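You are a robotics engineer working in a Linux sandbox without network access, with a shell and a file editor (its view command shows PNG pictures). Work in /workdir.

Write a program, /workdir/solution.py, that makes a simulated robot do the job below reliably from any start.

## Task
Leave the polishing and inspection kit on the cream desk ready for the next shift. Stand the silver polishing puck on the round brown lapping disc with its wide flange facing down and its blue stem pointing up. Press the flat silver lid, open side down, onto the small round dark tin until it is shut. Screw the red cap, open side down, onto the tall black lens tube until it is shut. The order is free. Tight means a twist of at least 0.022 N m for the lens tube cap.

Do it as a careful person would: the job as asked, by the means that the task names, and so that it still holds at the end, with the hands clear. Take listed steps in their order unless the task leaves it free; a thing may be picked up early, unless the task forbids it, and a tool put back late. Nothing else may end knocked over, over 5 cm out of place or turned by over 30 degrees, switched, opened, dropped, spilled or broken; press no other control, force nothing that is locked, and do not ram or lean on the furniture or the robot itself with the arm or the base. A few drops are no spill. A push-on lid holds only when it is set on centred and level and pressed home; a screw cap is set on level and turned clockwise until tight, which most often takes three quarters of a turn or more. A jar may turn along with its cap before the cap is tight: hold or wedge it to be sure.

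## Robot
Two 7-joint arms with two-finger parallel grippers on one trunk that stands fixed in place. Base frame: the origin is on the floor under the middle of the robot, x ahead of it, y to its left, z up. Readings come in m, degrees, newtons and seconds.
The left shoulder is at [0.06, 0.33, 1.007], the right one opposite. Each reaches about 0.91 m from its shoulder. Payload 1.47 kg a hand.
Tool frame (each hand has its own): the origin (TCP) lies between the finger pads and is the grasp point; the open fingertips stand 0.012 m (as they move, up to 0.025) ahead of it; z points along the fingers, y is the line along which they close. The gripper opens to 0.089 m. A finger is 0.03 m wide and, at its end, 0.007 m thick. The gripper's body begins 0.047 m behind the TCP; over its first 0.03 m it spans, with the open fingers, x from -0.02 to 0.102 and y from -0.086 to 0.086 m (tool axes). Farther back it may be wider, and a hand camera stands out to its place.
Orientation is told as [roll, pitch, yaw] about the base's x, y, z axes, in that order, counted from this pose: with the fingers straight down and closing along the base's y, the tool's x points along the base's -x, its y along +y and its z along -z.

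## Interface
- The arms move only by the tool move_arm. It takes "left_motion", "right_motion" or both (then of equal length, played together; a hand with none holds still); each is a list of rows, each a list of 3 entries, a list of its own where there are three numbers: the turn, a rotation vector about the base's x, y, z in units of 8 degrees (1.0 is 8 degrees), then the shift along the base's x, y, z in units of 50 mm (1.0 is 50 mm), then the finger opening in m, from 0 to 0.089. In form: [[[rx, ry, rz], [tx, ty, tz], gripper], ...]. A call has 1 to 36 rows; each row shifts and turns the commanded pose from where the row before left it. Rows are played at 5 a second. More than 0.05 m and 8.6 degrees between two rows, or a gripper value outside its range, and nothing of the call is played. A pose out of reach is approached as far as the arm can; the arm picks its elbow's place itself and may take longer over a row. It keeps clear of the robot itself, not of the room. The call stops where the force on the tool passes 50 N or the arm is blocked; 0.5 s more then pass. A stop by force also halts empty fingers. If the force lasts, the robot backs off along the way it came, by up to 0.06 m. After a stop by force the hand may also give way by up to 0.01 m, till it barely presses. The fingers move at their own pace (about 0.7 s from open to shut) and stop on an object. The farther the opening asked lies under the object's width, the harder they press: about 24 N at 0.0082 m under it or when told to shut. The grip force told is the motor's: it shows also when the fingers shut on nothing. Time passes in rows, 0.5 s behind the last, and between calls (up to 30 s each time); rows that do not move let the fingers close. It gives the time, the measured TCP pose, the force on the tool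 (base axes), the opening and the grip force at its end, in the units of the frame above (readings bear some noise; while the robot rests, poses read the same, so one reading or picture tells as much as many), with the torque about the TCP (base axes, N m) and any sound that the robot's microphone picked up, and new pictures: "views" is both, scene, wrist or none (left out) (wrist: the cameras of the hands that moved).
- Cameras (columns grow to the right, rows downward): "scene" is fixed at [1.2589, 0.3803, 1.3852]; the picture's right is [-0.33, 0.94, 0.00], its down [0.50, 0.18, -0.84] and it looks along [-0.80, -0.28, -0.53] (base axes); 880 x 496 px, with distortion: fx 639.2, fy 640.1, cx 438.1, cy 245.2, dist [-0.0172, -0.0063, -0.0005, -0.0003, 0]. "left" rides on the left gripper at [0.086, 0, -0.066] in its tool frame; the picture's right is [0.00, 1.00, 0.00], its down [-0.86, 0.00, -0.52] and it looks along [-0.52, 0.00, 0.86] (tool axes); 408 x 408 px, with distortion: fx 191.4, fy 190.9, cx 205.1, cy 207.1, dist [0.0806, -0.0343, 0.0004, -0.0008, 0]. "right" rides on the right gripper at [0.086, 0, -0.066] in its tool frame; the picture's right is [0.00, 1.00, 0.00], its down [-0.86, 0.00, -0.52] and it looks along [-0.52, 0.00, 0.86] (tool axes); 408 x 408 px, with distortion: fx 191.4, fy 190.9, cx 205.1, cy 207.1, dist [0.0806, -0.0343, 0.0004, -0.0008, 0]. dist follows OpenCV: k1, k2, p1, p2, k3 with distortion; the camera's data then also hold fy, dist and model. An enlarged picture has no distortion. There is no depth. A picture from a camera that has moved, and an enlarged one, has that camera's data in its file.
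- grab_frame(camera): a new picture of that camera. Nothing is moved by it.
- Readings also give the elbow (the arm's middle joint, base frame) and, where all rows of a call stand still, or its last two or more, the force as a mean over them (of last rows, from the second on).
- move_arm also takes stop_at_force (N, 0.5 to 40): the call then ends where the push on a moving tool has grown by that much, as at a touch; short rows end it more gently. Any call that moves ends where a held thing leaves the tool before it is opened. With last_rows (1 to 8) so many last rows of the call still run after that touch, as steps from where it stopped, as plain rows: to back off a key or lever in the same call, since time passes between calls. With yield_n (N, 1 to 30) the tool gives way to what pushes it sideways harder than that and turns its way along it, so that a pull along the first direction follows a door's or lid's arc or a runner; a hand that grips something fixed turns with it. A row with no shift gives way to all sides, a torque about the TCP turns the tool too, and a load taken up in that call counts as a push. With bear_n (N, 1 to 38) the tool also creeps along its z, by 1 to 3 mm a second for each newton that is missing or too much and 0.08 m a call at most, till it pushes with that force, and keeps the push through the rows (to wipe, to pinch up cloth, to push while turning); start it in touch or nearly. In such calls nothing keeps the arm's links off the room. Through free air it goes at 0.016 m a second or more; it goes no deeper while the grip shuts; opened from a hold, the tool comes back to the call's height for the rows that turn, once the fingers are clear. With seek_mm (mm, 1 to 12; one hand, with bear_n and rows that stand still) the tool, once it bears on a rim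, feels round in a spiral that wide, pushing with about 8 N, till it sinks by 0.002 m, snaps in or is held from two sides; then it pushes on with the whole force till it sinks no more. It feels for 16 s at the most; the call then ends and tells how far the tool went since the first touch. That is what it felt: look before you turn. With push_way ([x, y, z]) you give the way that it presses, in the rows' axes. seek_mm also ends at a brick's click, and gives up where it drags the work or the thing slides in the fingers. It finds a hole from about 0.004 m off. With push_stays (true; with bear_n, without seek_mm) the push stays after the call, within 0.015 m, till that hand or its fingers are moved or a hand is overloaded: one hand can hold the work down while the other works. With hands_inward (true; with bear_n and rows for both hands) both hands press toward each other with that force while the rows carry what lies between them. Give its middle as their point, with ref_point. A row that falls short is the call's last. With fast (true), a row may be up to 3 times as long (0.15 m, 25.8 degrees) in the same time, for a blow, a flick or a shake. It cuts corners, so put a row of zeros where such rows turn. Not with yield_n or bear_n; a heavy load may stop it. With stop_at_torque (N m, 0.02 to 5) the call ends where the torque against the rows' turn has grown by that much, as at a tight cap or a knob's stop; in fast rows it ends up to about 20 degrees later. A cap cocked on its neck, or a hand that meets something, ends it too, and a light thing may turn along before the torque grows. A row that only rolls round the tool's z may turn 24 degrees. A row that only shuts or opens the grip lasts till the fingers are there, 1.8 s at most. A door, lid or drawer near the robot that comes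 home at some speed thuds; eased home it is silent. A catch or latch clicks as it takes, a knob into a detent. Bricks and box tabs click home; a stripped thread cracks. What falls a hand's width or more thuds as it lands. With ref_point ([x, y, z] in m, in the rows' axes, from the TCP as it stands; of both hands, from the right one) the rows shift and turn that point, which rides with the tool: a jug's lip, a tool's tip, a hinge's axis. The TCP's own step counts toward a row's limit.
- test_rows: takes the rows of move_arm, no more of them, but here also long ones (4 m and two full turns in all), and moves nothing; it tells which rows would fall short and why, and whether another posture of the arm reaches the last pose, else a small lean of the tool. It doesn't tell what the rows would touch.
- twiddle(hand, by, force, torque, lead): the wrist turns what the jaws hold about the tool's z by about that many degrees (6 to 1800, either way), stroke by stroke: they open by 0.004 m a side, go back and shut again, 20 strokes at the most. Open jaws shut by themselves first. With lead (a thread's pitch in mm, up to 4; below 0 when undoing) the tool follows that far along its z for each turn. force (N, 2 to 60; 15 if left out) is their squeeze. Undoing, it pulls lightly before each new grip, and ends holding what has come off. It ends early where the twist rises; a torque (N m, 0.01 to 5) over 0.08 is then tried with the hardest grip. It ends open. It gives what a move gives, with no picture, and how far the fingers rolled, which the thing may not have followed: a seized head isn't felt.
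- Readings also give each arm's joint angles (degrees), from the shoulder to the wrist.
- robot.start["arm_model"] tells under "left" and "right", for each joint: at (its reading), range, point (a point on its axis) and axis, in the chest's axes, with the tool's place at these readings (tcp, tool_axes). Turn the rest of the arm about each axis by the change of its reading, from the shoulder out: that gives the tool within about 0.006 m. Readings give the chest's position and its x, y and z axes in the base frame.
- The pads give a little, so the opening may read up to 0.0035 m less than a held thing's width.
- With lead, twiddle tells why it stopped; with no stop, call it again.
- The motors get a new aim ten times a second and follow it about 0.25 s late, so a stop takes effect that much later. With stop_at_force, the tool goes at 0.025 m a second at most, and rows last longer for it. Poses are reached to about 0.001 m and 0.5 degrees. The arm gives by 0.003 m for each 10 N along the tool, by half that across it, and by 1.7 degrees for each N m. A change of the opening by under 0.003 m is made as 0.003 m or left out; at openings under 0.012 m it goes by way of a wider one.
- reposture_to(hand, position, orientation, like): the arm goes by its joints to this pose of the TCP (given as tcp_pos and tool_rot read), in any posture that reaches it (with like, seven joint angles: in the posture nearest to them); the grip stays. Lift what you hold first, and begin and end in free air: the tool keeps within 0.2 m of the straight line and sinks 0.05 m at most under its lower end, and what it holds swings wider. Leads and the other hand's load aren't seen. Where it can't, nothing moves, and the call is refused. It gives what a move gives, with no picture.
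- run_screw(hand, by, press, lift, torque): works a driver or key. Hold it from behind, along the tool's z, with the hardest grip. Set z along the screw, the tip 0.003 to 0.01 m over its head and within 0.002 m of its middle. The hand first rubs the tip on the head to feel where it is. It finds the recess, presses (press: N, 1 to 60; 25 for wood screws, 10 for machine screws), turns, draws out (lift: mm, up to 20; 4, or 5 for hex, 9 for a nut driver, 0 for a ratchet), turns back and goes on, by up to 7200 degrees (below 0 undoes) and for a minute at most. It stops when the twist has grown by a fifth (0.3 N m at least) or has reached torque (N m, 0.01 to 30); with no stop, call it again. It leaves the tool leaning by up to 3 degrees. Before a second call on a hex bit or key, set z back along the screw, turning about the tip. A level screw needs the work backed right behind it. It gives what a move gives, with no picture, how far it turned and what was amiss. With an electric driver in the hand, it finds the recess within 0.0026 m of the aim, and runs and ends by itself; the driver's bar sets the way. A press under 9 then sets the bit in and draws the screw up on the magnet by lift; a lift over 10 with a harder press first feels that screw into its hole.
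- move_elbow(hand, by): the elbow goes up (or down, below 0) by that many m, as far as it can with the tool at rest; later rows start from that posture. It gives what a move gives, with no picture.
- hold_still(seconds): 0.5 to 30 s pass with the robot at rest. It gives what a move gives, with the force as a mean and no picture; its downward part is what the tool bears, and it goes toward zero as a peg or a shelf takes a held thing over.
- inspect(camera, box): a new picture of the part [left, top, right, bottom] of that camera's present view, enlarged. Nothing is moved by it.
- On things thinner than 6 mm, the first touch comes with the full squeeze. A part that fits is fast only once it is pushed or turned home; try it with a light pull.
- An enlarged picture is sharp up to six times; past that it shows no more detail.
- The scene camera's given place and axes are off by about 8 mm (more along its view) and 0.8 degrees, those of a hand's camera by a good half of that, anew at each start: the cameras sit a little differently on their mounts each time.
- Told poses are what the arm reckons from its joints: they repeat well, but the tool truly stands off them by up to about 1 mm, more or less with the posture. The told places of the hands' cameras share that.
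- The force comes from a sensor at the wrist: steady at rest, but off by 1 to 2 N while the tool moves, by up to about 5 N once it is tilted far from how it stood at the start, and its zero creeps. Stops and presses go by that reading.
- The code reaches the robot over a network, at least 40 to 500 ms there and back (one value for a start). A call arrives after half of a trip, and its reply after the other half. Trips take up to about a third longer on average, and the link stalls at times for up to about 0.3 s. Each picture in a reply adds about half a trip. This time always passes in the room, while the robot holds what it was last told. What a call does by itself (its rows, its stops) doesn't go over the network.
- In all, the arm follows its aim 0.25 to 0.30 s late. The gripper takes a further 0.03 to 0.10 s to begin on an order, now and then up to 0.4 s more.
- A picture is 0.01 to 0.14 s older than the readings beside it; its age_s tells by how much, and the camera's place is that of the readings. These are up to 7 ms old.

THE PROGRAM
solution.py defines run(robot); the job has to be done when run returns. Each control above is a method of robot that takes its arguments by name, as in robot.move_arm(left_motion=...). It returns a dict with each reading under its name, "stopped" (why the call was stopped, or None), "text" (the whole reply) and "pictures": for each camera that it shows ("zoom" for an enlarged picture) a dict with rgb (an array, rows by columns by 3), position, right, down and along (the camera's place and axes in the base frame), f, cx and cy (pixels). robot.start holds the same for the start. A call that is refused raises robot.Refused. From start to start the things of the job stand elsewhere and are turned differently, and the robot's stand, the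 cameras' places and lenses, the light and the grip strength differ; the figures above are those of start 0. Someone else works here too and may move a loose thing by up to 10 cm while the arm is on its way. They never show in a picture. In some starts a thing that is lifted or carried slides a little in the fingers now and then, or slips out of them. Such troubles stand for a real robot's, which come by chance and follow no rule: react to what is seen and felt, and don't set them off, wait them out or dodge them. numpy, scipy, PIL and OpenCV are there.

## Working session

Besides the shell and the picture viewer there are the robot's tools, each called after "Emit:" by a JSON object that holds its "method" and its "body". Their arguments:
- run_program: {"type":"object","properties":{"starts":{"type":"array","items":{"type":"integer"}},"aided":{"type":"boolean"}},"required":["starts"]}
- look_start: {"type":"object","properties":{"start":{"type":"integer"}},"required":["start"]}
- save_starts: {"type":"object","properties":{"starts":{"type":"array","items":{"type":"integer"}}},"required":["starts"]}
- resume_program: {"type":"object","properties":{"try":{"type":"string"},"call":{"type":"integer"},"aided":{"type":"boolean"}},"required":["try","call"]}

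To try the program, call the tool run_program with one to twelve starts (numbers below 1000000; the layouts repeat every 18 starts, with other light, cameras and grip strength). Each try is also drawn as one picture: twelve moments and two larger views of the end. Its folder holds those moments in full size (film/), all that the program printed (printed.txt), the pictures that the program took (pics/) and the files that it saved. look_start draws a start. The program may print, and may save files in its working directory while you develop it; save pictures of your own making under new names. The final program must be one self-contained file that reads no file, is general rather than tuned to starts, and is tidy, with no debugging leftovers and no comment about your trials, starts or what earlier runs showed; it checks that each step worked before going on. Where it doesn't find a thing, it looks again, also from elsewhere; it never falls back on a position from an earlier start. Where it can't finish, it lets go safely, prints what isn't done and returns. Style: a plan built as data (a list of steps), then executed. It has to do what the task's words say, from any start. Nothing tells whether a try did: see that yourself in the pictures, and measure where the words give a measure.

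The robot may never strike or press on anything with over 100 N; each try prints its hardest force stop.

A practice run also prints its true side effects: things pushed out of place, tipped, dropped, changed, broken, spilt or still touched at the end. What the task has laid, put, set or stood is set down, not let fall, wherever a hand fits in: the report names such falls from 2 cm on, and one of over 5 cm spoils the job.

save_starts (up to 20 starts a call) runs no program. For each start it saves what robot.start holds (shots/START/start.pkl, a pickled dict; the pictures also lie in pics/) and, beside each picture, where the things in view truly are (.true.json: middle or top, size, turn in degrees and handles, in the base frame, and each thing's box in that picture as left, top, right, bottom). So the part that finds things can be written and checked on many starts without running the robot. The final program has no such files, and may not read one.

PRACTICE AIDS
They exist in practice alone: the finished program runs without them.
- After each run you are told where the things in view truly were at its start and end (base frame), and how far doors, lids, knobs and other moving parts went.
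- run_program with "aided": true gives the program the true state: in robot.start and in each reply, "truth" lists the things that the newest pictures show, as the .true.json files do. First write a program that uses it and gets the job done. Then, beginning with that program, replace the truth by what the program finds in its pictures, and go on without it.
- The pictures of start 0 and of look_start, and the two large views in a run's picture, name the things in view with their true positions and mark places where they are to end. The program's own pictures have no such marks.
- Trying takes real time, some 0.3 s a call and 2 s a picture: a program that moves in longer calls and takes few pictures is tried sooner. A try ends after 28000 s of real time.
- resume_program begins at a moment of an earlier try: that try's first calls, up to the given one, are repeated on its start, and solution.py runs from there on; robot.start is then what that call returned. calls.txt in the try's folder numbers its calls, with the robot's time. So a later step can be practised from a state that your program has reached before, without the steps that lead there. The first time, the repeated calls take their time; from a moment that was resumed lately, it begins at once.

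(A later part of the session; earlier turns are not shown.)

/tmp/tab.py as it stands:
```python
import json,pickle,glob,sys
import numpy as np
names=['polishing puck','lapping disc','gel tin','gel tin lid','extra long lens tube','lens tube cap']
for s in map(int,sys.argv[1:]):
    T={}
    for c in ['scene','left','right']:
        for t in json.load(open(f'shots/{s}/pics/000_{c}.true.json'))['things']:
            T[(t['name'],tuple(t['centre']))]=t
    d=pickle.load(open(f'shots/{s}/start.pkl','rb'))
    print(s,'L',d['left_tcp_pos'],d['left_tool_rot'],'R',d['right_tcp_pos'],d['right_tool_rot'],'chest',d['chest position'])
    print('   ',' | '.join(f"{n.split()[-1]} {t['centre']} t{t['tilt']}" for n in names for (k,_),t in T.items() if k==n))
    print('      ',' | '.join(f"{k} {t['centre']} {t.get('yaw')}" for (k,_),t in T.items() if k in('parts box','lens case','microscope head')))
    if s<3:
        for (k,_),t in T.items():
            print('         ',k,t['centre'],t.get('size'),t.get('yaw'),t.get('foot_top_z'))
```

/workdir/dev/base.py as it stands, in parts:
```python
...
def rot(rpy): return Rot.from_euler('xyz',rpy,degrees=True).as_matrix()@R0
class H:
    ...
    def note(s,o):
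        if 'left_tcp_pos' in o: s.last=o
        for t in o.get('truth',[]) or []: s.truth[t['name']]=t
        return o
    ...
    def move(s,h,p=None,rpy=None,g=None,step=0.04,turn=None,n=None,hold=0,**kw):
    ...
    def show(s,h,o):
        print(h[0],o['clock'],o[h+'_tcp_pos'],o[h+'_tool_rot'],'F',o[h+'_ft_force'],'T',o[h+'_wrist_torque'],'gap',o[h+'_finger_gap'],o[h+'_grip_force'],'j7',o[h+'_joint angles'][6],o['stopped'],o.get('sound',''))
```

Emit:
{"method": "run_program", "body": {"starts": [0], "aided": true}}

```text
start 0: the program ran to its end; ended at 11 s after 19 calls; force stops 0; side effects: none; picture: runs/002_start0/film.png
truly, at the start (base frame, m): polishing puck middle [0.727, 0.172, 0.771], turned 160.0 degrees; lapping disc middle [0.556, 0.165, 0.752], turned 98.0 degrees; gel tin middle [0.657, 0.057, 0.758], turned -41.0 degrees; extra long lens tube middle [0.599, -0.352, 0.8], turned -142.0 degrees; lens tube cap middle [0.515, -0.35, 0.756], turned -90.0 degrees; gel tin lid middle [0.525, -0.17, 0.752], turned -90.0 degrees; lens case middle [0.6, -0.441, 0.761], turned -90.0 degrees; mounted lens middle [0.6, 0.503, 0.756], turned -90.0 degrees; stereo microscope power button middle [0.633, 0.433, 0.778], slid to -0.0 (shut 0.0, open 0.002); parts box middle [0.617, -0.562, 0.8], turned -96.0 degrees; spare lamp supply current dial middle [0.444, 0.863, 0.848], turned to 0.0 degrees (shut 0.0, open 180.0); parts box middle [0.705, -0.15, 0.775], turned -90.0 degrees; microscope head middle [0.762, 0.363, 1.02], slid to 0.0238 (shut 0.0, open 0.024); microscope zoom knob middle [0.786, 0.41, 1.01], turned to 0.0 degrees (shut 0.0, open 120.0); spare amplifier middle [0.62, 0.89, 1.03], turned -108.0 degrees
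truly, at the end (base frame, m): polishing puck middle [0.727, 0.172, 0.771], turned 160.0 degrees; lapping disc middle [0.556, 0.165, 0.752], turned 98.0 degrees; gel tin middle [0.657, 0.057, 0.758], turned -41.0 degrees; extra long lens tube middle [0.599, -0.352, 0.8], turned -142.0 degrees; parts box middle [0.705, -0.15, 0.775], turned -90.0 degrees; gel tin lid middle [0.525, -0.17, 0.752], turned -90.0 degrees; tied patch cord middle [0.863, -0.014, 0.755], turned -95.0 degrees; tied patch cord middle [0.863, -0.214, 0.755], turned -90.0 degrees; mounted lens middle [0.6, 0.503, 0.756], turned -90.0 degrees; stereo microscope power button middle [0.633, 0.433, 0.778], slid to -0.0 (shut 0.0, open 0.002); spare lamp supply current dial middle [0.444, 0.863, 0.848], turned to 0.0 degrees (shut 0.0, open 180.0); microscope head middle [0.762, 0.363, 1.02], slid to 0.0238 (shut 0.0, open 0.024); microscope focus knob middle [0.866, 0.325, 0.9], turned to 297.5 degrees (shut 0.0, open 300.0); stereo microscope middle [0.766, 0.363, 0.916], turned -90.0 degrees; lens tube cap middle [0.515, -0.35, 0.756], turned -90.0 degrees; microscope zoom knob middle [0.786, 0.41, 1.01], turned to 0.0 degrees (shut 0.0, open 120.0)
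truly, parts that move: stereo microscope power button slides from 0 (shut) to 2 (open) mm: -0 at the start, -0 to -0 on the way, -0 at the end; spare lamp supply current dial turns from 0 (shut) to 180 (open) degrees: 0 at the start, 0 to 0 on the way, 0 at the end; microscope head slides from 0 (shut) to 24 (open) mm: 23.8 at the start, 23.8 to 23.8 on the way, 23.8 at the end; microscope zoom knob turns from 0 (shut) to 120 (open) degrees: 0 at the start, 0 to 0 on the way, 0 at the end; microscope focus knob turns from 0 (shut) to 300 (open) degrees: 297.5 at the start, 297.5 to 297.5 on the way, 297.5 at the end
', 'centre': [0.863, -0.014, 0.755], 'size': [0.126, 0.139, 0.011], 'yaw': -95.0, 'tilt': 0, 'foot_top_z': [0.75, 0.761]}, {'name': 'tied patch cord', 'centre': [0.863, -0.214, 0.755], 'size': [0.126, 0.139, 0.011], 'yaw': -90.0, 'tilt': 0, 'foot_top_z': [0.75, 0.761]}, {'name': 'mounted lens', 'centre': [0.6, 0.503, 0.756], 'size': [0.029, 0.029, 0.013], 'yaw': -90.0, 'tilt': 0, 'foot_top_z': [0.75, 0.763]}, {'name': 'stereo microscope power button', 'centre': [0.633, 0.433, 0.778], 'handles': [[0.63, 0.433, 0.778]], 'moves': 'slides', 'axis': [1.0, 0.0, 0.0], 'now': -0.0, 'shut_open': [0.0, 0.002]}, {'name': 'spare lamp supply current dial', 'centre': [0.444, 0.863, 0.848], 'handles': [[0.443, 0.864, 0.848]], 'moves': 'turns', 'axis': [0.95, -0.31, 0.0], 'pivot': [0.453, 0.86, 0.848], 'now': 0.0, 'shut_open': [0.0, 180.0]}, {'name': 'microscope head', 'centre': [0.762, 0.363, 1.02], 'moves': 'slides', 'axis': [0.0, 0.0, 1.0], 'now': 0.0238, 'shut_open': [0.0, 0.024]}, {'name': 'microscope focus knob', 'centre': [0.866, 0.325, 0.9], 'handles': [[0.866, 0.324, 0.9]], 'moves': 'turns', 'axis': [0.0, 1.0, 0.0], 'pivot': [0.866, 0.335, 0.9], 'now': 297.5, 'shut_open':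 [0.0, 300.0]}, {'name': 'stereo microscope', 'centre': [0.766, 0.363, 0.916], 'size': [0.19, 0.26, 0.332], 'yaw': -90.0, 'tilt': 0, 'foot_top_z': [0.75, 1.082]}, {'name': 'lens tube cap', 'centre': [0.515, -0.35, 0.756], 'size': [0.035, 0.035, 0.012], 'yaw': -90.0, 'tilt': 0, 'foot_top_z': [0.75, 0.762]}, {'name': 'microscope zoom knob', 'centre': [0.786, 0.41, 1.01], 'handles': [[0.786, 0.412, 1.01]], 'moves': 'turns', 'axis': [0.0, -1.0, 0.0], 'pivot': [0.786, 0.401, 1.01], 'now': 0.0, 'shut_open': [0.0, 120.0]}], 'pictures': {}}
clock: 11.3
left_tcp_pos: [0.4007, 0.5407, 1.0552]
left_tool_rot: [0.0, 0.0, 0.0]
left_ft_force: [0.1, -0.1, -0.4]
left_mean force: [0.02, -0.09, -0.4]
left_wrist_torque: [0.03, 0.02, -0.01]
left_finger_gap: 0.0888
left_grip_force: 0.0
left_joint angles: [-36.1, -15.3, 3.8, 118.3, 1.0, 77.0, 147.3]
left_elbow: [0.04, 0.3109, 1.3031]
right_tcp_pos: [0.629, 0.0075, 0.9073]
right_tool_rot: [0.0, -0.1, -0.1]
right_ft_force: [0.2, -0.1, 0.3]
right_mean force: [0.19, -0.11, 0.16]
right_wrist_torque: [0.02, 0.03, 0.0]
right_finger_gap: 0.0888
right_grip_force: 0.0
right_joint angles: [175.1, -72.5, -91.9, 61.8, -73.8, 96.5, -122.3]
right_elbow: [0.3428, -0.3019, 1.093]
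chest position: [-0.0001, -0.0001, 1.0071]
chest axes: [[1.0, 0.0, 0.0], [0.0, 1.0, 0.0], [0.0, 0.0, 1.0]]
```

```bash
cd /workdir; ls runs runs/002_start0 runs/002_start0/pics; cut -c1-520 runs/002_start0/printed.txt | grep -v '^left_\|^chest' | head -70; cat runs/002_start0/calls.txt | cut -c1-150
```

```text
runs:
002_start0

runs/002_start0:
calls.txt
film
film.png
pics
printed.txt
solution.py

runs/002_start0/pics:
000_left.json
000_left.png
000_right.json
000_right.png
000_scene.json
000_scene.png
001_zoom.json
001_zoom.png
003_right.json
003_right.png
004_zoom.json
004_zoom.png
005_right.json
005_right.png
006_zoom.json
006_zoom.png
009_right.json
009_right.png
011_zoom.json
011_zoom.png
014_right.json
014_right.png
015_zoom.json
015_zoom.png
016_right.json
016_right.png
017_zoom.json
017_zoom.png
/workdir/runs/002_start0 ['Refused', 'start']
dict_keys(['polishing puck', 'lapping disc', 'gel tin', 'extra long lens tube', 'lens tube cap', 'gel tin lid', 'lens case', 'mounted lens', 'stereo microscope power button', 'parts box', 'spare lamp supply current dial', 'microscope head', 'microscope zoom knob', 'spare amplifier'])
3.28 times; it has an f, cx and cy of its own
{'position': array([1.2589, 0.3803, 1.3852]), 'right': array([-0.3293,  0.9442,  0.    ]), 'down': array([ 0.5049,  0.1761, -0.845 ]), 'along': array([-0.7979, -0.2783, -0.5347]), 'f': 2098.4, 'cx': 1225.9, 'cy': 809.7, 'age_s': 0.031} (497, 880, 3) dict_keys(['stopped', 'text', '3.28 times; it has an f, cx and cy of its own', 'truth', 'pictures'])
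r 1.9 [0.5996, -0.3518, 0.9306] [0.0, 0.2, 0.0] F [-0.1, 0.5, 1.0] T [-0.05, -0.03, 0.02] gap 0.0888 0.0 j7 -163.6 None 
clock: 1.9
right_tcp_pos: [0.5996, -0.3518, 0.9306]
right_tool_rot: [0.0, 0.2, 0.0]
right_ft_force: [-0.1, 0.5, 1.0]
right_wrist_torque: [-0.05, -0.03, 0.02]
right_finger_gap: 0.0888
right_grip_force: 0.0
right_joint angles: [125.0, -28.4, -117.4, 102.6, -27.5, 66.3, -163.6]
right_elbow: [0.1899, -0.4349, 1.253]
right joints allow a turn about the tool's z of: [350.0, -30.0]
0.6642217636108398 5.10 times; it has an f, cx and cy of its own {'position': array([ 0.5128, -0.3509,  0.9965]), 'right': array([ 4.e-04,  1.e+00, -6.e-04]), 'down': array([ 0.8568, -0.    ,  0.5158]), 'along': array([ 5.158e-01, -7.000e-04, -8.568e-01]), 'f': 977.0, 'cx': 219.5, 'cy': 245.0, 'age_s': 0.017} (408, 408, 3)
0.5924787521362305 5.17 times; it has an f, cx and cy of its own {'position': array([ 0.5127, -0.351 ,  0.9966]), 'right': array([ 4.e-04,  1.e+00, -7.e-04]), 'down': array([ 0.856, -0.   ,  0.517]), 'along': array([ 5.17e-01, -8.00e-04, -8.56e-01]), 'f': 990.0, 'cx': 199.0, 'cy': 779.2, 'age_s': 0.02} (408, 408, 3)
r 3.8 [0.5246, -0.1705, 0.9289] [-0.2, 0.0, -0.1] F [0.3, -0.5, -0.1] T [0.06, 0.05, 0.0] gap 0.0888 0.0 j7 -146.0 None 
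r 5.0 [0.5244, -0.1686, 0.8306] [-0.1, 0.1, 0.1] F [0.2, 0.3, 0.0] T [-0.02, 0.03, 0.0] gap 0.0888 0.1 j7 -137.7 None 
1.2420458793640137 5.11 times; it has an f, cx and cy of its own {'position': array([ 0.4379, -0.1676,  0.897 ]), 'right': array([ 3.e-04,  1.e+00, -9.e-04]), 'down': array([8.56e-01, 2.00e-04, 5.17e-01]), 'along': array([ 0.517 , -0.0009, -0.856 ]), 'f': 977.9, 'cx': 219.5, 'cy': 209.5, 'age_s': 0.019} (408, 408, 3)
r 7.5 [0.629, 0.0074, 0.9084] [0.0, -0.1, -0.2] F [0.0, 0.0, 0.4] T [0.01, 0.0, 0.0] gap 0.0888 0.1 j7 -122.4 None 
r 8.3 [0.629, 0.0075, 0.9072] [0.0, -0.1, -0.1] F [0.3, 0.0, 0.1] T [0.0, 0.04, 0.0] gap 0.0888 0.1 j7 -122.3 None 
0.6863269805908203 5.11 times; it has an f, cx and cy of its own {'position': array([0.542 , 0.0089, 0.9735]), 'right': array([2.3e-03, 1.0e+00, 5.0e-04]), 'down': array([ 0.8545, -0.0022,  0.5195]), 'along': array([ 5.195e-01, -8.000e-04, -8.545e-01]), 'f': 977.9, 'cx': 12.6, 'cy': 260.2, 'age_s': 0.023} (408, 408, 3)
0.7042691707611084 5.19 times; it has an f, cx and cy of its own {'position': array([0.542 , 0.0089, 0.9735]), 'right': array([2.3e-03, 1.0e+00, 6.0e-04]), 'down': array([ 0.8545, -0.0022,  0.5194]), 'along': array([ 5.194e-01, -7.000e-04, -8.545e-01]), 'f': 994.2, 'cx': -380.4, 'cy': 16.0, 'age_s': 0.036} (408, 408, 3)
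right hand would fall short: row 1 (row 1: joint 1, 7 at its end (1 is at the shoulder); short by 0.002 m and 25.0 degrees; another posture of the arm reaches the last pose)
{'stopped': None, 'text': 'every row is in reach', 'every row is in reach': '', 'truth': [{'name': 'polishing puck', 'centre': [0.727, 0.172, 0.771], 'size': [0.042, 0.042, 0.043], 'yaw': 160.0, 'tilt': 0, 'foot_top_z': [0.75, 0.793]}, {'name': 'lapping disc', 'centre': [0.556, 0.165, 0.752], 'size': [0.12, 0.12, 0.004], 'yaw': 98.0, 'tilt': 0, 'foot_top_z': [0.75, 0.754]}, {'name': 'gel tin', 'centre': [0.657, 0.057, 0.758], 'size': [0.041, 0.041, 0.016], 'yaw': -41.0, 'tilt': 0, 'foot_top_z': [0.75, 0.766]}, {'na
clock: 11.3
right_tcp_pos: [0.629, 0.0075, 0.9073]
right_tool_rot: [0.0, -0.1, -0.1]
right_ft_force: [0.2, -0.1, 0.3]
right_mean force: [0.19, -0.11, 0.16]
right_wrist_torque: [0.02, 0.03, 0.0]
right_finger_gap: 0.0888
right_grip_force: 0.0
right_joint angles: [175.1, -72.5, -91.9, 61.8, -73.8, 96.5, -122.3]
right_elbow: [0.3428, -0.3019, 1.093]
1 0.1 s inspect
2 1.9 s move_arm
3 1.9 s grab_frame
4 2.0 s inspect
5 2.1 s grab_frame
6 2.2 s inspect
7 3.8 s move_arm
8 5.0 s move_arm
9 5.0 s grab_frame
10 5.1 s inspect
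11 7.5 s move_arm
12 8.3 s move_arm
13 8.3 s grab_frame
14 8.4 s inspect
15 8.5 s grab_frame
16 8.6 s inspect
17 8.7 s test_rows
18 8.7 s test_rows
19 11.3 s hold_still
```

```bash
cd /workdir; cat > dev/mont.py <<'E'
import sys
from PIL import Image, ImageDraw
# usage: mont.py out cols size files...
out,cols,sz=sys.argv[1],int(sys.argv[2]),int(sys.argv[3]); fs=sys.argv[4:]
ims=[Image.open(f).convert('RGB') for f in fs]
ims=[i.resize((sz,int(i.height*sz/i.width)),Image.LANCZOS) for i in ims]
hh=max(i.height for i in ims)
im=Image.new('RGB',(sz*cols,hh*((len(ims)+cols-1)//cols)))
for k,i in enumerate(ims):
    ImageDraw.Draw(i).text((3,3),fs[k].split('/')[-1][:-4],fill=(0,255,255))
    im.paste(i,((k%cols)*sz,(k//cols)*hh))
im.save(out)
E
P=runs/002_start0/pics; python dev/mont.py /tmp/m.png 4 408 $P/003_right.png $P/004_zoom.png $P/006_zoom.png $P/009_right.png $P/011_zoom.png $P/014_right.png $P/015_zoom.png $P/017_zoom.png; cat runs/002_start0/calls.txt | head -2; grep -n "j7\|allow" runs/002_start0/printed.txt | cut -c1-100 | head -3
```

```text
1 0.1 s inspect
2 1.9 s move_arm
5:r 1.9 [0.5996, -0.3518, 0.9306] [0.0, 0.2, 0.0] F [-0.1, 0.5, 1.0] T [-0.05, -0.03, 0.02] gap 0.08
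23:right joints allow a turn about the tool's z of: [350.0, -30.0]
28:r 3.8 [0.5246, -0.1705, 0.9289] [-0.2, 0.0, -0.1] F [0.3, -0.5, -0.1] T [0.06, 0.05, 0.0] gap 0.0
```

View /tmp/m.png

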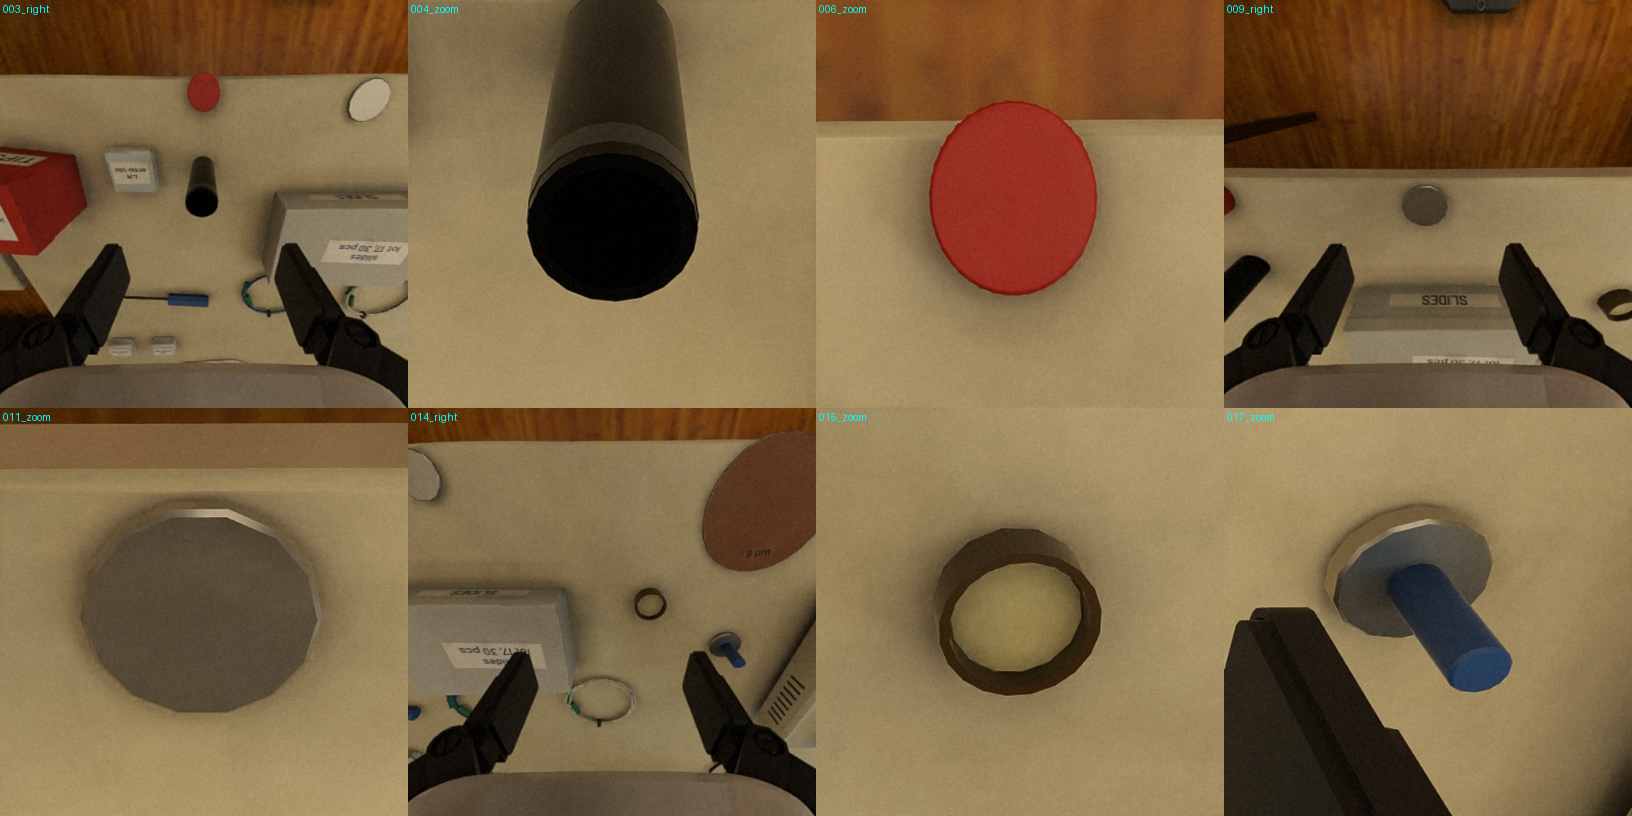

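```bash
cd /workdir; cat > dev/kin.py <<'E'
import numpy as np
from scipy.spatial.transform import Rotation as Rot
def rodr(a,t):
    K=np.array([[0,-a[2],a[1]],[a[2],0,-a[0]],[-a[1],a[0],0]]); return np.eye(3)+np.sin(t)*K+(1-np.cos(t))*K@K
class Kin:
    def __init__(s,start,h):
        m=start['arm_model'][h]; C=np.array(start['chest axes']).T; c=np.array(start['chest position'])
        s.at=np.radians(m['at']); s.lim=np.radians(m['range'])
        s.pt=np.array(m['point'])@C.T+c; s.ax=np.array(m['axis'])@C.T; s.ax/=np.linalg.norm(s.ax,axis=1)[:,None]
        s.tcp=C@np.array(m['tcp'])+c; s.R=C@np.array(m['tool_axes']).T
    def fk(s,q):
        R=np.eye(3); t=np.zeros(3); P=[];A=[]
        for i in range(7):
            P.append(R@s.pt[i]+t); A.append(R@s.ax[i])
            Q=rodr(s.ax[i],q[i]-s.at[i]); t=t+R@(s.pt[i]-Q@s.pt[i]); R=R@Q
        return R@s.tcp+t,R@s.R,np.array(P),np.array(A)
    def ik(s,p,R,q,pref=None,it=100):
        q=np.array(q,float)
        for k in range(it):
            x,Q,P,A=s.fk(q)
            e=np.r_[p-x,0.3*Rot.from_matrix(R@Q.T).as_rotvec()]
            J=np.vstack([np.cross(A,x-P).T,0.3*A.T])
            Ji=J.T@np.linalg.inv(J@J.T+1e-4*np.eye(6))
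            d=Ji@e
            if pref is not None and k<it-10:
                g=np.zeros(7); g[2]=pref-q[2]
                d+=(np.eye(7)-Ji@J)@g*0.5
            d*=min(1,0.3/max(1e-9,abs(d).max()))
            q=np.clip(q+d,s.lim[:,0],s.lim[:,1])
        return q,np.linalg.norm(e)
E
cat > /tmp/t.py <<'E'
import sys; sys.path.insert(0,'dev')
from kin import *; from base import rot
import pickle
np.set_printoptions(precision=4,suppress=True)
d=pickle.load(open('shots/0/start.pkl','rb'))
k=Kin(d,'right')
print(k.fk(np.radians([175.1, -72.5, -91.9, 61.8, -73.8, 96.5, -122.3]))[:2])
for h in('left','right'):
    k=Kin(d,h); print(k.fk(np.zeros(7)))
    for p in ([0.45,0,0.95],[0.55,0,0.775],[0.7,0,0.775],[0.657,0.057,0.78],[0.45,-0.3,1.0],[0.6,-0.3,0.875]):
      for yaw in (180,):
        q,e=k.ik(np.array(p),rot([0,0,yaw]),np.radians([20,10,0,90,0,70,0]),0); print(h,p,np.degrees(q).round(1),round(e,4))
E
python /tmp/t.py; python - <<E
import pickle
for s in range(18):
    d=pickle.load(open(f'/workdir/shots/{s}/start.pkl','rb')); print(s,d['left_joint angles'],d['right_joint angles'])
E
```

```text
(array([0.6289, 0.0072, 0.9077]), array([[-1.    ,  0.0032,  0.003 ],
       [ 0.0032,  1.    , -0.0007],
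       [-0.003 , -0.0007, -1.    ]]))
(array([-0.0411,  0.3299,  1.8894]), array([[-1.    , -0.0003, -0.    ],
       [ 0.0003, -1.    ,  0.    ],
       [-0.    ,  0.    ,  1.    ]]), array([[ 0.06  ,  0.3299,  1.0071],
       [ 0.06  ,  0.3299,  1.0071],
       [ 0.0599,  0.3299,  1.3001],
       [ 0.1125,  0.3299,  1.3001],
       [ 0.0349,  0.3299,  1.6425],
       [ 0.0349,  0.3299,  1.6425],
       [-0.041 ,  0.3299,  1.7396]]), array([[ 0.    ,  0.    , -1.    ],
       [ 0.0002,  1.    ,  0.    ],
       [ 0.0001,  0.    , -1.    ],
       [ 0.0003,  1.    , -0.    ],
       [ 0.    , -0.    , -1.    ],
       [ 0.0003,  1.    , -0.    ],
       [ 0.    , -0.    , -1.    ]]))
left [0.45, 0, 0.95] [ 40.2   8.7   0.  109.3  -0.   62.1  40.2] 0.0
left [0.55, 0, 0.775] [33.9 37.   0.  98.1 -0.  44.9 34. ] 0.0
left [0.7, 0, 0.775] [27.3 71.1 -0.  36.6 -0.  72.3 27.3] 0.0
left [0.657, 0.057, 0.78] [24.6 49.  -0.  76.  -0.  55.  24.6] 0.0
left [0.45, -0.3, 1.0] [ 58.2  66.   -0.   11.9   0.  100.2  58.2] 0.0517
left [0.6, -0.3, 0.875] [49.4 65.4 -0.  34.1  0.  76.9 49.4] 0.1007
(array([-0.0412, -0.33  ,  1.8894]), array([[-1.    , -0.0002, -0.0001],
       [ 0.0002, -1.    ,  0.0002],
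       [-0.0001,  0.0002,  1.    ]]), array([[ 0.0598, -0.3301,  1.0071],
       [ 0.0598, -0.3301,  1.0071],
       [ 0.0598, -0.3301,  1.3001],
       [ 0.1123, -0.3301,  1.3001],
       [ 0.0348, -0.3301,  1.6426],
       [ 0.0348, -0.3301,  1.6426],
       [-0.0412, -0.3301,  1.7396]]), array([[ 0.    ,  0.    ,  1.    ],
       [ 0.0001,  1.    ,  0.    ],
       [-0.    , -0.    ,  1.    ],
       [ 0.0002,  1.    , -0.    ],
       [-0.0001,  0.0001,  1.    ],
       [ 0.0002,  1.    , -0.0001],
       [-0.0001,  0.0002,  1.    ]]))
right [0.45, 0, 0.95] [ 40.2   8.7   0.  109.2  -0.   62.1  40.2] 0.0
right [0.55, 0, 0.775] [34.  37.   0.  98.1 -0.  44.9 34. ] 0.0
right [0.7, 0, 0.775] [27.3 71.4  0.  36.1  0.  72.5 27.3] 0.0
right [0.657, 0.057, 0.78] [33.  65.7  0.  45.7  0.  68.6 33. ] 0.0
right [0.45, -0.3, 1.0] [  4.4 -16.2  -0.  128.2  -0.   68.    4.4] 0.0
right [0.6, -0.3, 0.875] [  3.2  19.1  -0.  108.1  -0.   52.8   3.2] 0.0
0 [-36.1, -15.3, 3.8, 118.3, 1.0, 77.0, 147.3] [65.1, -26.5, -51.2, 119.1, -20.8, 79.0, -158.9]
1 [-48.1, -15.5, 10.9, 114.9, 2.9, 80.4, 141.9] [85.0, -48.5, -55.8, 125.8, -38.2, 87.4, -137.2]
2 [36.0, -7.8, 4.9, 105.0, 0.7, 82.7, -139.3] [-59.0, -36.3, 47.1, 129.9, 26.3, 78.0, 156.0]
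3 [0.8, 9.1, -27.9, 103.5, 4.6, 68.5, 151.5] [54.7, -54.4, -25.9, 147.5, -20.9, 84.4, -139.0]
4 [4.6, 10.7, -44.0, 102.6, 7.9, 69.8, 138.4] [-58.6, 38.6, 84.5, 98.0, -39.0, 80.3, -147.8]
5 [101.8, -31.6, -72.8, 116.4, -31.0, 76.1, -140.0] [83.4, -26.3, -48.3, 115.0, -19.6, 83.5, -139.7]
6 [-28.1, -15.1, -1.1, 113.2, -0.3, 81.9, 151.0] [76.7, -39.3, -42.1, 119.6, -25.2, 91.5, -138.9]
7 [39.9, -11.9, -13.3, 120.2, -2.9, 71.4, -152.2] [80.1, -17.7, -68.0, 117.6, -17.5, 70.1, -160.9]
8 [-54.7, -16.4, 20.7, 121.0, 5.9, 74.5, 143.6] [-59.5, -20.2, 46.2, 124.0, 15.3, 70.9, 159.9]
9 [37.8, -19.9, -14.7, 117.9, -5.0, 81.5, -155.3] [83.3, -20.5, -51.9, 123.6, -17.0, 70.2, -140.9]
10 [-26.4, -15.3, -0.7, 119.1, -0.2, 76.2, 153.1] [-59.7, -36.9, 45.7, 127.7, 25.9, 80.8, 155.4]
11 [-28.2, 8.3, -9.0, 103.9, 1.4, 67.8, 142.3] [79.4, -35.6, -44.2, 117.2, -23.9, 89.9, -138.8]
12 [-18.1, 8.5, -17.1, 103.7, 2.7, 68.2, 143.9] [73.7, -44.8, -40.0, 122.5, -27.0, 94.3, -139.1]
13 [-28.8, -15.3, -0.9, 117.4, -0.2, 77.9, 150.4] [-75.8, -20.1, 64.0, 114.7, 18.5, 75.1, 161.7]
14 [27.3, -4.3, 3.2, 112.5, 0.3, 71.8, -149.6] [108.7, -39.7, -86.4, 102.0, -40.1, 83.1, -150.7]
15 [-56.9, -16.3, 19.6, 115.6, 5.5, 79.8, 141.0] [113.9, -39.0, -89.1, 103.3, -39.7, 80.2, -146.9]
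16 [-34.4, 7.6, -3.0, 101.0, 0.4, 71.3, 142.5] [85.7, -39.2, -58.3, 127.6, -33.4, 77.9, -137.9]
17 [25.1, 3.1, 11.0, 104.8, -0.6, 72.1, -143.8] [-60.4, -24.5, 44.5, 119.5, 17.1, 79.0, 158.1]
```

Emit:
{"method": "save_starts", "body": {"starts": [18,19,20,21,32,36,54,900001]}}

```text
shots/18: start.pkl, pics/000_scene.true.json, pics/000_right.true.json, pics/000_left.true.json
shots/19: start.pkl, pics/000_scene.true.json, pics/000_right.true.json, pics/000_left.true.json
shots/20: start.pkl, pics/000_scene.true.json, pics/000_right.true.json, pics/000_left.true.json
shots/21: start.pkl, pics/000_scene.true.json, pics/000_right.true.json, pics/000_left.true.json
shots/32: start.pkl, pics/000_scene.true.json, pics/000_right.true.json, pics/000_left.true.json
shots/36: start.pkl, pics/000_scene.true.json, pics/000_right.true.json, pics/000_left.true.json
shots/54: start.pkl, pics/000_scene.true.json, pics/000_right.true.json, pics/000_left.true.json
shots/900001: start.pkl, pics/000_scene.true.json, pics/000_right.true.json, pics/000_left.true.json
```

```bash
cd /workdir; python /tmp/tab.py 18 36 54 19 20 21 32 900001 | grep -v '^      '; python - <<E
import pickle
for s in (0,18,36,54,1,19,900001):
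    d=pickle.load(open(f'/workdir/shots/{s}/start.pkl','rb')); 
    print(s,d['pictures']['scene']['position'],d['pictures']['scene']['f'],[(d['pictures'][h]['f'],d['pictures'][h]['cx'],d['pictures'][h]['cy'],(d['pictures'][h]['position']-d[h+'_tcp_pos']).round(4).tolist(),d['pictures'][h]['along'].tolist(),d['pictures'][h]['dist'][:2].tolist()) for h in('left','right')])
E
```

```text
18 L [0.4991, 0.6016, 1.017] [0.0, 0.0, 0.0] R [0.5215, -0.3295, 1.0429] [0.0, 0.0, 0.0] chest [0.0001, -0.0001, 1.0069]
    puck [0.727, 0.172, 0.771] t0 | disc [0.556, 0.165, 0.752] t0 | tin [0.657, 0.057, 0.758] t0 | lid [0.525, -0.17, 0.752] t0 | tube [0.599, -0.352, 0.8] t0 | cap [0.515, -0.35, 0.756] t0
36 L [0.4001, 0.5414, 1.0824] [0.1, 0.0, 0.0] R [0.4045, -0.2251, 1.0286] [0.0, -0.1, -0.1] chest [0.0002, 0.0, 1.007]
    puck [0.727, 0.172, 0.771] t0 | disc [0.556, 0.165, 0.752] t0 | tin [0.657, 0.057, 0.758] t0 | lid [0.525, -0.17, 0.752] t0 | tube [0.599, -0.352, 0.8] t0 | cap [0.515, -0.35, 0.756] t0
54 L [0.499, 0.6014, 0.9983] [0.0, 0.0, 0.0] R [0.4258, -0.3325, 1.0714] [0.0, 0.0, 0.0] chest [-0.0001, 0.0001, 1.007]
    puck [0.727, 0.172, 0.771] t0 | disc [0.556, 0.165, 0.752] t0 | tin [0.657, 0.057, 0.758] t0 | lid [0.525, -0.17, 0.752] t0 | tube [0.599, -0.352, 0.8] t0 | cap [0.515, -0.35, 0.756] t0
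19 L [0.4809, 0.6285, 1.0298] [-0.1, 0.0, -0.1] R [0.3776, -0.2664, 1.0806] [0.1, 0.1, 0.2] chest [-0.0001, -0.0, 1.007]
    puck [0.784, 0.145, 0.771] t0 | disc [0.6, 0.134, 0.752] t0 | tin [0.629, -0.114, 0.758] t0 | lid [0.637, -0.17, 0.752] t0 | tube [0.53, -0.153, 0.8] t0 | cap [0.627, -0.35, 0.756] t0
20 L [0.3835, 0.0771, 1.0668] [0.1, 0.2, 0.1] R [0.4486, -0.3899, 1.0158] [0.0, 0.0, 0.0] chest [0.0, -0.0, 1.0069]
    puck [0.849, -0.042, 0.771] t0 | disc [0.702, 0.092, 0.752] t0 | tin [0.652, -0.096, 0.758] t0 | lid [0.701, -0.22, 0.752] t0 | tube [0.598, -0.381, 0.8] t0 | cap [0.691, -0.4, 0.756] t0
21 L [0.4225, 0.5003, 1.0786] [0.0, 0.0, 0.0] R [0.4515, -0.4539, 0.9875] [0.0, 0.0, 0.0] chest [-0.0001, 0.0, 1.007]
    puck [0.844, 0.125, 0.771] t0 | disc [0.653, 0.105, 0.752] t0 | tin [0.641, -0.021, 0.758] t0 | lid [0.53, -0.22, 0.752] t0 | tube [0.682, -0.524, 0.8] t0 | cap [0.52, -0.4, 0.756] t0
32 L [0.4507, 0.1055, 1.0378] [0.0, 0.0, 0.0] R [0.4141, -0.2076, 1.0577] [0.0, -0.1, -0.1] chest [0.0001, -0.0001, 1.007]
    puck [0.586, 0.3, 0.771] t0 | disc [0.675, 0.165, 0.752] t0 | tin [0.545, 0.062, 0.758] t0 | lid [0.58, -0.059, 0.752] t0 | tube [0.729, -0.329, 0.8] t0 | cap [0.57, -0.239, 0.756] t0
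900001 L [0.3866, 0.5622, 1.0668] [0.0, 0.0, 0.0] R [0.4035, -0.2266, 1.0766] [0.0, 0.0, 0.0] chest [0.0001, 0.0001, 1.0069]
    puck [0.784, 0.145, 0.771] t0 | disc [0.6, 0.134, 0.752] t0 | tin [0.629, -0.114, 0.758] t0 | lid [0.637, -0.17, 0.752] t0 | tube [0.53, -0.153, 0.8] t0 | cap [0.627, -0.35, 0.756] t0
0 [1.2589 0.3803 1.3852] 639.2 [(191.4, 205.1, 207.1, [-0.0868, 0.0007, 0.0668], [0.5177, -0.0002, -0.8555], [0.0806, -0.0343]), (191.4, 205.1, 207.1, [-0.0866, 0.0013, 0.0667], [0.5172, -0.001, -0.8559], [0.0806, -0.0343])]
18 [1.1028 0.3005 1.6395] 595.4 [(191.4, 205.1, 207.1, [-0.086, 0.0007, 0.067], [0.517, -0.0014, -0.856], [0.0806, -0.0343]), (191.4, 205.1, 207.1, [-0.0856, 0.0008, 0.0668], [0.5169, -0.0008, -0.856], [0.0806, -0.0343])]
36 [1.2885 0.2339 1.4215] 635.6 [(191.4, 205.1, 207.1, [-0.0855, 0.0006, 0.0665], [0.5169, 0.0015, -0.856], [0.0806, -0.0343]), (191.4, 205.1, 207.1, [-0.085, 0.0004, 0.0667], [0.5185, -0.0015, -0.855], [0.0806, -0.0343])]
54 [1.1551 0.2979 1.5932] 601.0 [(191.4, 205.1, 207.1, [-0.0863, 0.0009, 0.0668], [0.5167, 0.0005, -0.8562], [0.0806, -0.0343]), (191.4, 205.1, 207.1, [-0.086, 0.0012, 0.0665], [0.5173, 0.0003, -0.8559], [0.0806, -0.0343])]
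1 [ 1.0748 -0.9002  1.5467] 658.9 [(191.4, 205.1, 207.1, [-0.0865, -0.0006, 0.0669], [0.517, -0.0021, -0.8559], [0.0806, -0.0343]), (191.4, 205.1, 207.1, [-0.0872, -0.001, 0.0666], [0.5169, -0.001, -0.8561], [0.0806, -0.0343])]
19 [ 1.1509 -0.0429  1.6395] 620.0 [(191.4, 205.1, 207.1, [-0.0855, 0.0004, 0.0669], [0.5158, -0.0, -0.8567], [0.0806, -0.0343]), (191.4, 205.1, 207.1, [-0.0854, -0.0005, 0.0667], [0.5148, 0.0042, -0.8573], [0.0806, -0.0343])]
900001 [1.1551 0.3696 1.595 ] 626.8 [(191.4, 205.1, 207.1, [-0.0874, 0.0004, 0.0668], [0.5176, 0.0013, -0.8556], [0.0806, -0.0343]), (191.4, 205.1, 207.1, [-0.0869, 0.0013, 0.0665], [0.5173, 0.0008, -0.8558], [0.0806, -0.0343])]
```

```bash
cd /workdir; cat >> dev/base.py <<'E'
    def posture(s,h,p,rpy):
        from kin import Kin
        k=Kin(s.r.start,h)
        q,e=k.ik(np.array(p),rot(rpy),np.radians([20,10,0,90,0,70,0]),0)
        o=s.note(s.r.reposture_to(hand=h,position=list(p),orientation=list(rpy),like=np.degrees(q).tolist()))
        s.show(h,o); print(np.degrees(q).round(0),o[h+'_joint angles']); return o
    def zoom(s,cam,p,half=40):
        pic=s.note(s.r.grab_frame(camera=cam))['pictures'][cam]
        d=np.array(p)-pic['position']; z=d@pic['along']; u,v=pic['cx']+pic['f']*(d@pic['right'])/z, pic['cy']+pic['f']*(d@pic['down'])/z
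        return s.note(s.r.inspect(camera=cam,box=[int(u-half),int(v-half),int(u+half),int(v+half)]))
    def tr(s,*names):
        for n in names: print('   TRUE',s.truth[n])
E
cat > solution.py <<'E'
import sys; sys.path.insert(0,'/workdir/dev')
from base import *
def run(robot):
    h=H(robot)
    T=h.truth
    cap=np.array(T['lens tube cap']['centre']); lid=np.array(T['gel tin lid']['centre']); tin=np.array(T['gel tin']['centre']);tube=np.array(T['extra long lens tube']['centre']); puck=np.array(T['polishing puck']['centre'])
    a='right'
    h.posture(a,[0.55,-0.3,1.0],[0,0,90])
    h.move(a,[cap[0],cap[1],0.9],[0,0,90],g=0.055)
    h.move(a,[cap[0],cap[1],0.778],hold=2)
    h.move(a,[cap[0],cap[1],0.778],hold=1)
    h.move(a,g=0.0); h.zoom(a,cap,60)
    h.move(a,[cap[0],cap[1],0.89]); h.move(a,[tube[0],tube[1],0.89],hold=2);h.move(a,[tube[0],tube[1],0.885],hold=2)
    h.zoom(a,[tube[0],tube[1],0.85],60); h.tr('lens tube cap')
    o=h.move(a,[tube[0],tube[1],0.86],step=0.002,stop_at_force=4); print(o['text'])
    h.zoom(a,[tube[0],tube[1],0.85],60); h.tr('lens tube cap','extra long lens tube')
    for i in range(8):
        o=h.move(a,turn=-30,bear_n=8,hold=2)
        print(o['text'].split('\n')[-3:])
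        h.note(robot.grab_frame(camera=a)); h.tr('lens tube cap','extra long lens tube')
    h.zoom(a,[tube[0],tube[1],0.85],60)
    h.move(a,g=0.055)
    h.move(a,turn=240)
    h.move(a,g=0.0)
    for i in range(8):
        o=h.move(a,turn=-30,bear_n=8,hold=2)
        h.note(robot.grab_frame(camera=a)); h.tr('lens tube cap','extra long lens tube')
    h.move(a,g=0.055)
    h.move(a,[tube[0],tube[1],0.93])
    h.zoom(a,[tube[0],tube[1],0.85],40)
E
```

```text
(no output)
```

Emit:
{"method": "run_program", "body": {"starts": [0], "aided": true}}

```text
start 0: the program ran to its end; ended at 56 s after 56 calls; force stops 1, the hardest at 50 N; side effects: none; picture: runs/004_start0/film.png
truly, at the start (base frame, m): polishing puck middle [0.727, 0.172, 0.771], turned 160.0 degrees; lapping disc middle [0.556, 0.165, 0.752], turned 98.0 degrees; gel tin middle [0.657, 0.057, 0.758], turned -41.0 degrees; extra long lens tube middle [0.599, -0.352, 0.8], turned -142.0 degrees; lens tube cap middle [0.515, -0.35, 0.756], turned -90.0 degrees; gel tin lid middle [0.525, -0.17, 0.752], turned -90.0 degrees; lens case middle [0.6, -0.441, 0.761], turned -90.0 degrees; mounted lens middle [0.6, 0.503, 0.756], turned -90.0 degrees; stereo microscope power button middle [0.633, 0.433, 0.778], slid to -0.0 (shut 0.0, open 0.002); parts box middle [0.617, -0.562, 0.8], turned -96.0 degrees; spare lamp supply current dial middle [0.444, 0.863, 0.848], turned to 0.0 degrees (shut 0.0, open 180.0); parts box middle [0.705, -0.15, 0.775], turned -90.0 degrees; microscope head middle [0.762, 0.363, 1.02], slid to 0.0238 (shut 0.0, open 0.024); microscope zoom knob middle [0.786, 0.41, 1.01], turned to 0.0 degrees (shut 0.0, open 120.0); spare amplifier middle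 [0.62, 0.89, 1.03], turned -108.0 degrees
truly, at the end (base frame, m): polishing puck middle [0.727, 0.172, 0.771], turned 160.0 degrees; lapping disc middle [0.556, 0.165, 0.752], turned 98.0 degrees; gel tin middle [0.657, 0.057, 0.758], turned -41.0 degrees; extra long lens tube middle [0.6, -0.353, 0.8], turned -160.0 degrees; lens tube cap middle [0.6, -0.353, 0.856], turned -101.0 degrees; lens case middle [0.6, -0.441, 0.761], turned -90.0 degrees; parts box middle [0.617, -0.562, 0.8], turned -96.0 degrees; gel tin lid middle [0.525, -0.17, 0.752], turned -90.0 degrees; parts box middle [0.705, -0.15, 0.775], turned -90.0 degrees; hex driver middle [0.868, -0.426, 0.761], turned -95.0 degrees; tied patch cord middle [0.863, -0.214, 0.755], turned -90.0 degrees; mounted lens middle [0.6, 0.503, 0.756], turned -90.0 degrees; photodetector middle [0.861, -0.577, 0.792], turned -93.0 degrees; stereo microscope power button middle [0.633, 0.433, 0.778], slid to -0.0 (shut 0.0, open 0.002); spare lamp supply current dial middle [0.444, 0.863, 0.848], turned to 0.0 degrees (shut 0.0, open 180.0); microscope head middle [0.762, 0.363, 1.02], slid to 0.0238 (shut 0.0, open 0.024)
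truly, parts that move: stereo microscope power button slides from 0 (shut) to 2 (open) mm: -0 at the start, -0 to -0 on the way, -0 at the end; spare lamp supply current dial turns from 0 (shut) to 180 (open) degrees: 0 at the start, 0 to 0 on the way, 0 at the end; microscope head slides from 0 (shut) to 24 (open) mm: 23.8 at the start, 23.8 to 23.8 on the way, 23.8 at the end; microscope zoom knob turns from 0 (shut) to 120 (open) degrees: 0 at the start, 0 to 0 on the way, 0 at the end
ntre': [0.6, -0.352, 0.8], 'size': [0.029, 0.029, 0.1], 'yaw': -152.0, 'tilt': 1, 'foot_top_z': [0.75, 0.85]}
r 46.0 [0.6001, -0.3528, 0.8758] [-0.1, 0.0, 78.3] F [-0.5, 0.6, 8.0] T [-0.07, 0.2, -0.01] gap 0.0348 24.1 j7 56.3 None 
   TRUE {'name': 'lens tube cap', 'centre': [0.6, -0.353, 0.857], 'size': [0.035, 0.035, 0.012], 'yaw': 18.0, 'tilt': 1, 'foot_top_z': [0.851, 0.864]}
   TRUE {'name': 'extra long lens tube', 'centre': [0.601, -0.353, 0.8], 'size': [0.029, 0.029, 0.1], 'yaw': -154.0, 'tilt': 1, 'foot_top_z': [0.75, 0.851]}
r 47.8 [0.5999, -0.3527, 0.8756] [-0.1, -0.1, 48.6] F [0.1, 1.1, 8.2] T [0.08, 0.11, -0.01] gap 0.0348 24.0 j7 86.1 None 
   TRUE {'name': 'lens tube cap', 'centre': [0.6, -0.353, 0.857], 'size': [0.035, 0.035, 0.012], 'yaw': -11.0, 'tilt': 1, 'foot_top_z': [0.851, 0.864]}
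   TRUE {'name': 'extra long lens tube', 'centre': [0.6, -0.353, 0.8], 'size': [0.029, 0.029, 0.1], 'yaw': -154.0, 'tilt': 1, 'foot_top_z': [0.75, 0.85]}
r 49.7 [0.6001, -0.3526, 0.8755] [0.0, -0.1, 18.3] F [0.3, 0.9, 8.2] T [0.13, 0.14, -0.01] gap 0.0348 23.8 j7 116.4 None 
   TRUE {'name': 'lens tube cap', 'centre': [0.6, -0.353, 0.857], 'size': [0.035, 0.035, 0.012], 'yaw': -42.0, 'tilt': 1, 'foot_top_z': [0.851, 0.863]}
   TRUE {'name': 'extra long lens tube', 'centre': [0.6, -0.352, 0.8], 'size': [0.029, 0.029, 0.1], 'yaw': -155.0, 'tilt': 1, 'foot_top_z': [0.75, 0.85]}
r 51.6 [0.6001, -0.3528, 0.8753] [0.1, -0.2, -11.8] F [1.1, 0.3, 7.8] T [0.08, -0.03, -0.01] gap 0.0348 24.3 j7 146.4 None 
   TRUE {'name': 'lens tube cap', 'centre': [0.6, -0.352, 0.857], 'size': [0.035, 0.035, 0.012], 'yaw': -72.0, 'tilt': 1, 'foot_top_z': [0.85, 0.863]}
   TRUE {'name': 'extra long lens tube', 'centre': [0.6, -0.353, 0.8], 'size': [0.029, 0.029, 0.1], 'yaw': -156.0, 'tilt': 1, 'foot_top_z': [0.75, 0.85]}
r 53.0 [0.6003, -0.3536, 0.8747] [0.1, -0.3, -41.0] F [-0.5, -0.8, 8.0] T [0.01, 0.14, 0.02] gap 0.0348 24.2 j7 175.6 None 
   TRUE {'name': 'lens tube cap', 'centre': [0.6, -0.353, 0.857], 'size': [0.035, 0.035, 0.012], 'yaw': -101.0, 'tilt': 0, 'foot_top_z': [0.85, 0.863]}
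   TRUE {'name': 'extra long lens tube', 'centre': [0.6, -0.353, 0.8], 'size': [0.029, 0.029, 0.1], 'yaw': -160.0, 'tilt': 0, 'foot_top_z': [0.75, 0.85]}
r 54.7 [0.6003, -0.3535, 0.8745] [0.1, -0.2, -40.9] F [-0.1, -0.1, 0.4] T [0.01, -0.01, 0.0] gap 0.0548 0.0 j7 175.5 None 
r 55.7 [0.5983, -0.3503, 0.9247] [0.0, -0.2, -41.4] F [0.3, -0.2, -0.1] T [0.04, 0.03, 0.0] gap 0.0543 0.1 j7 175.5 None
```

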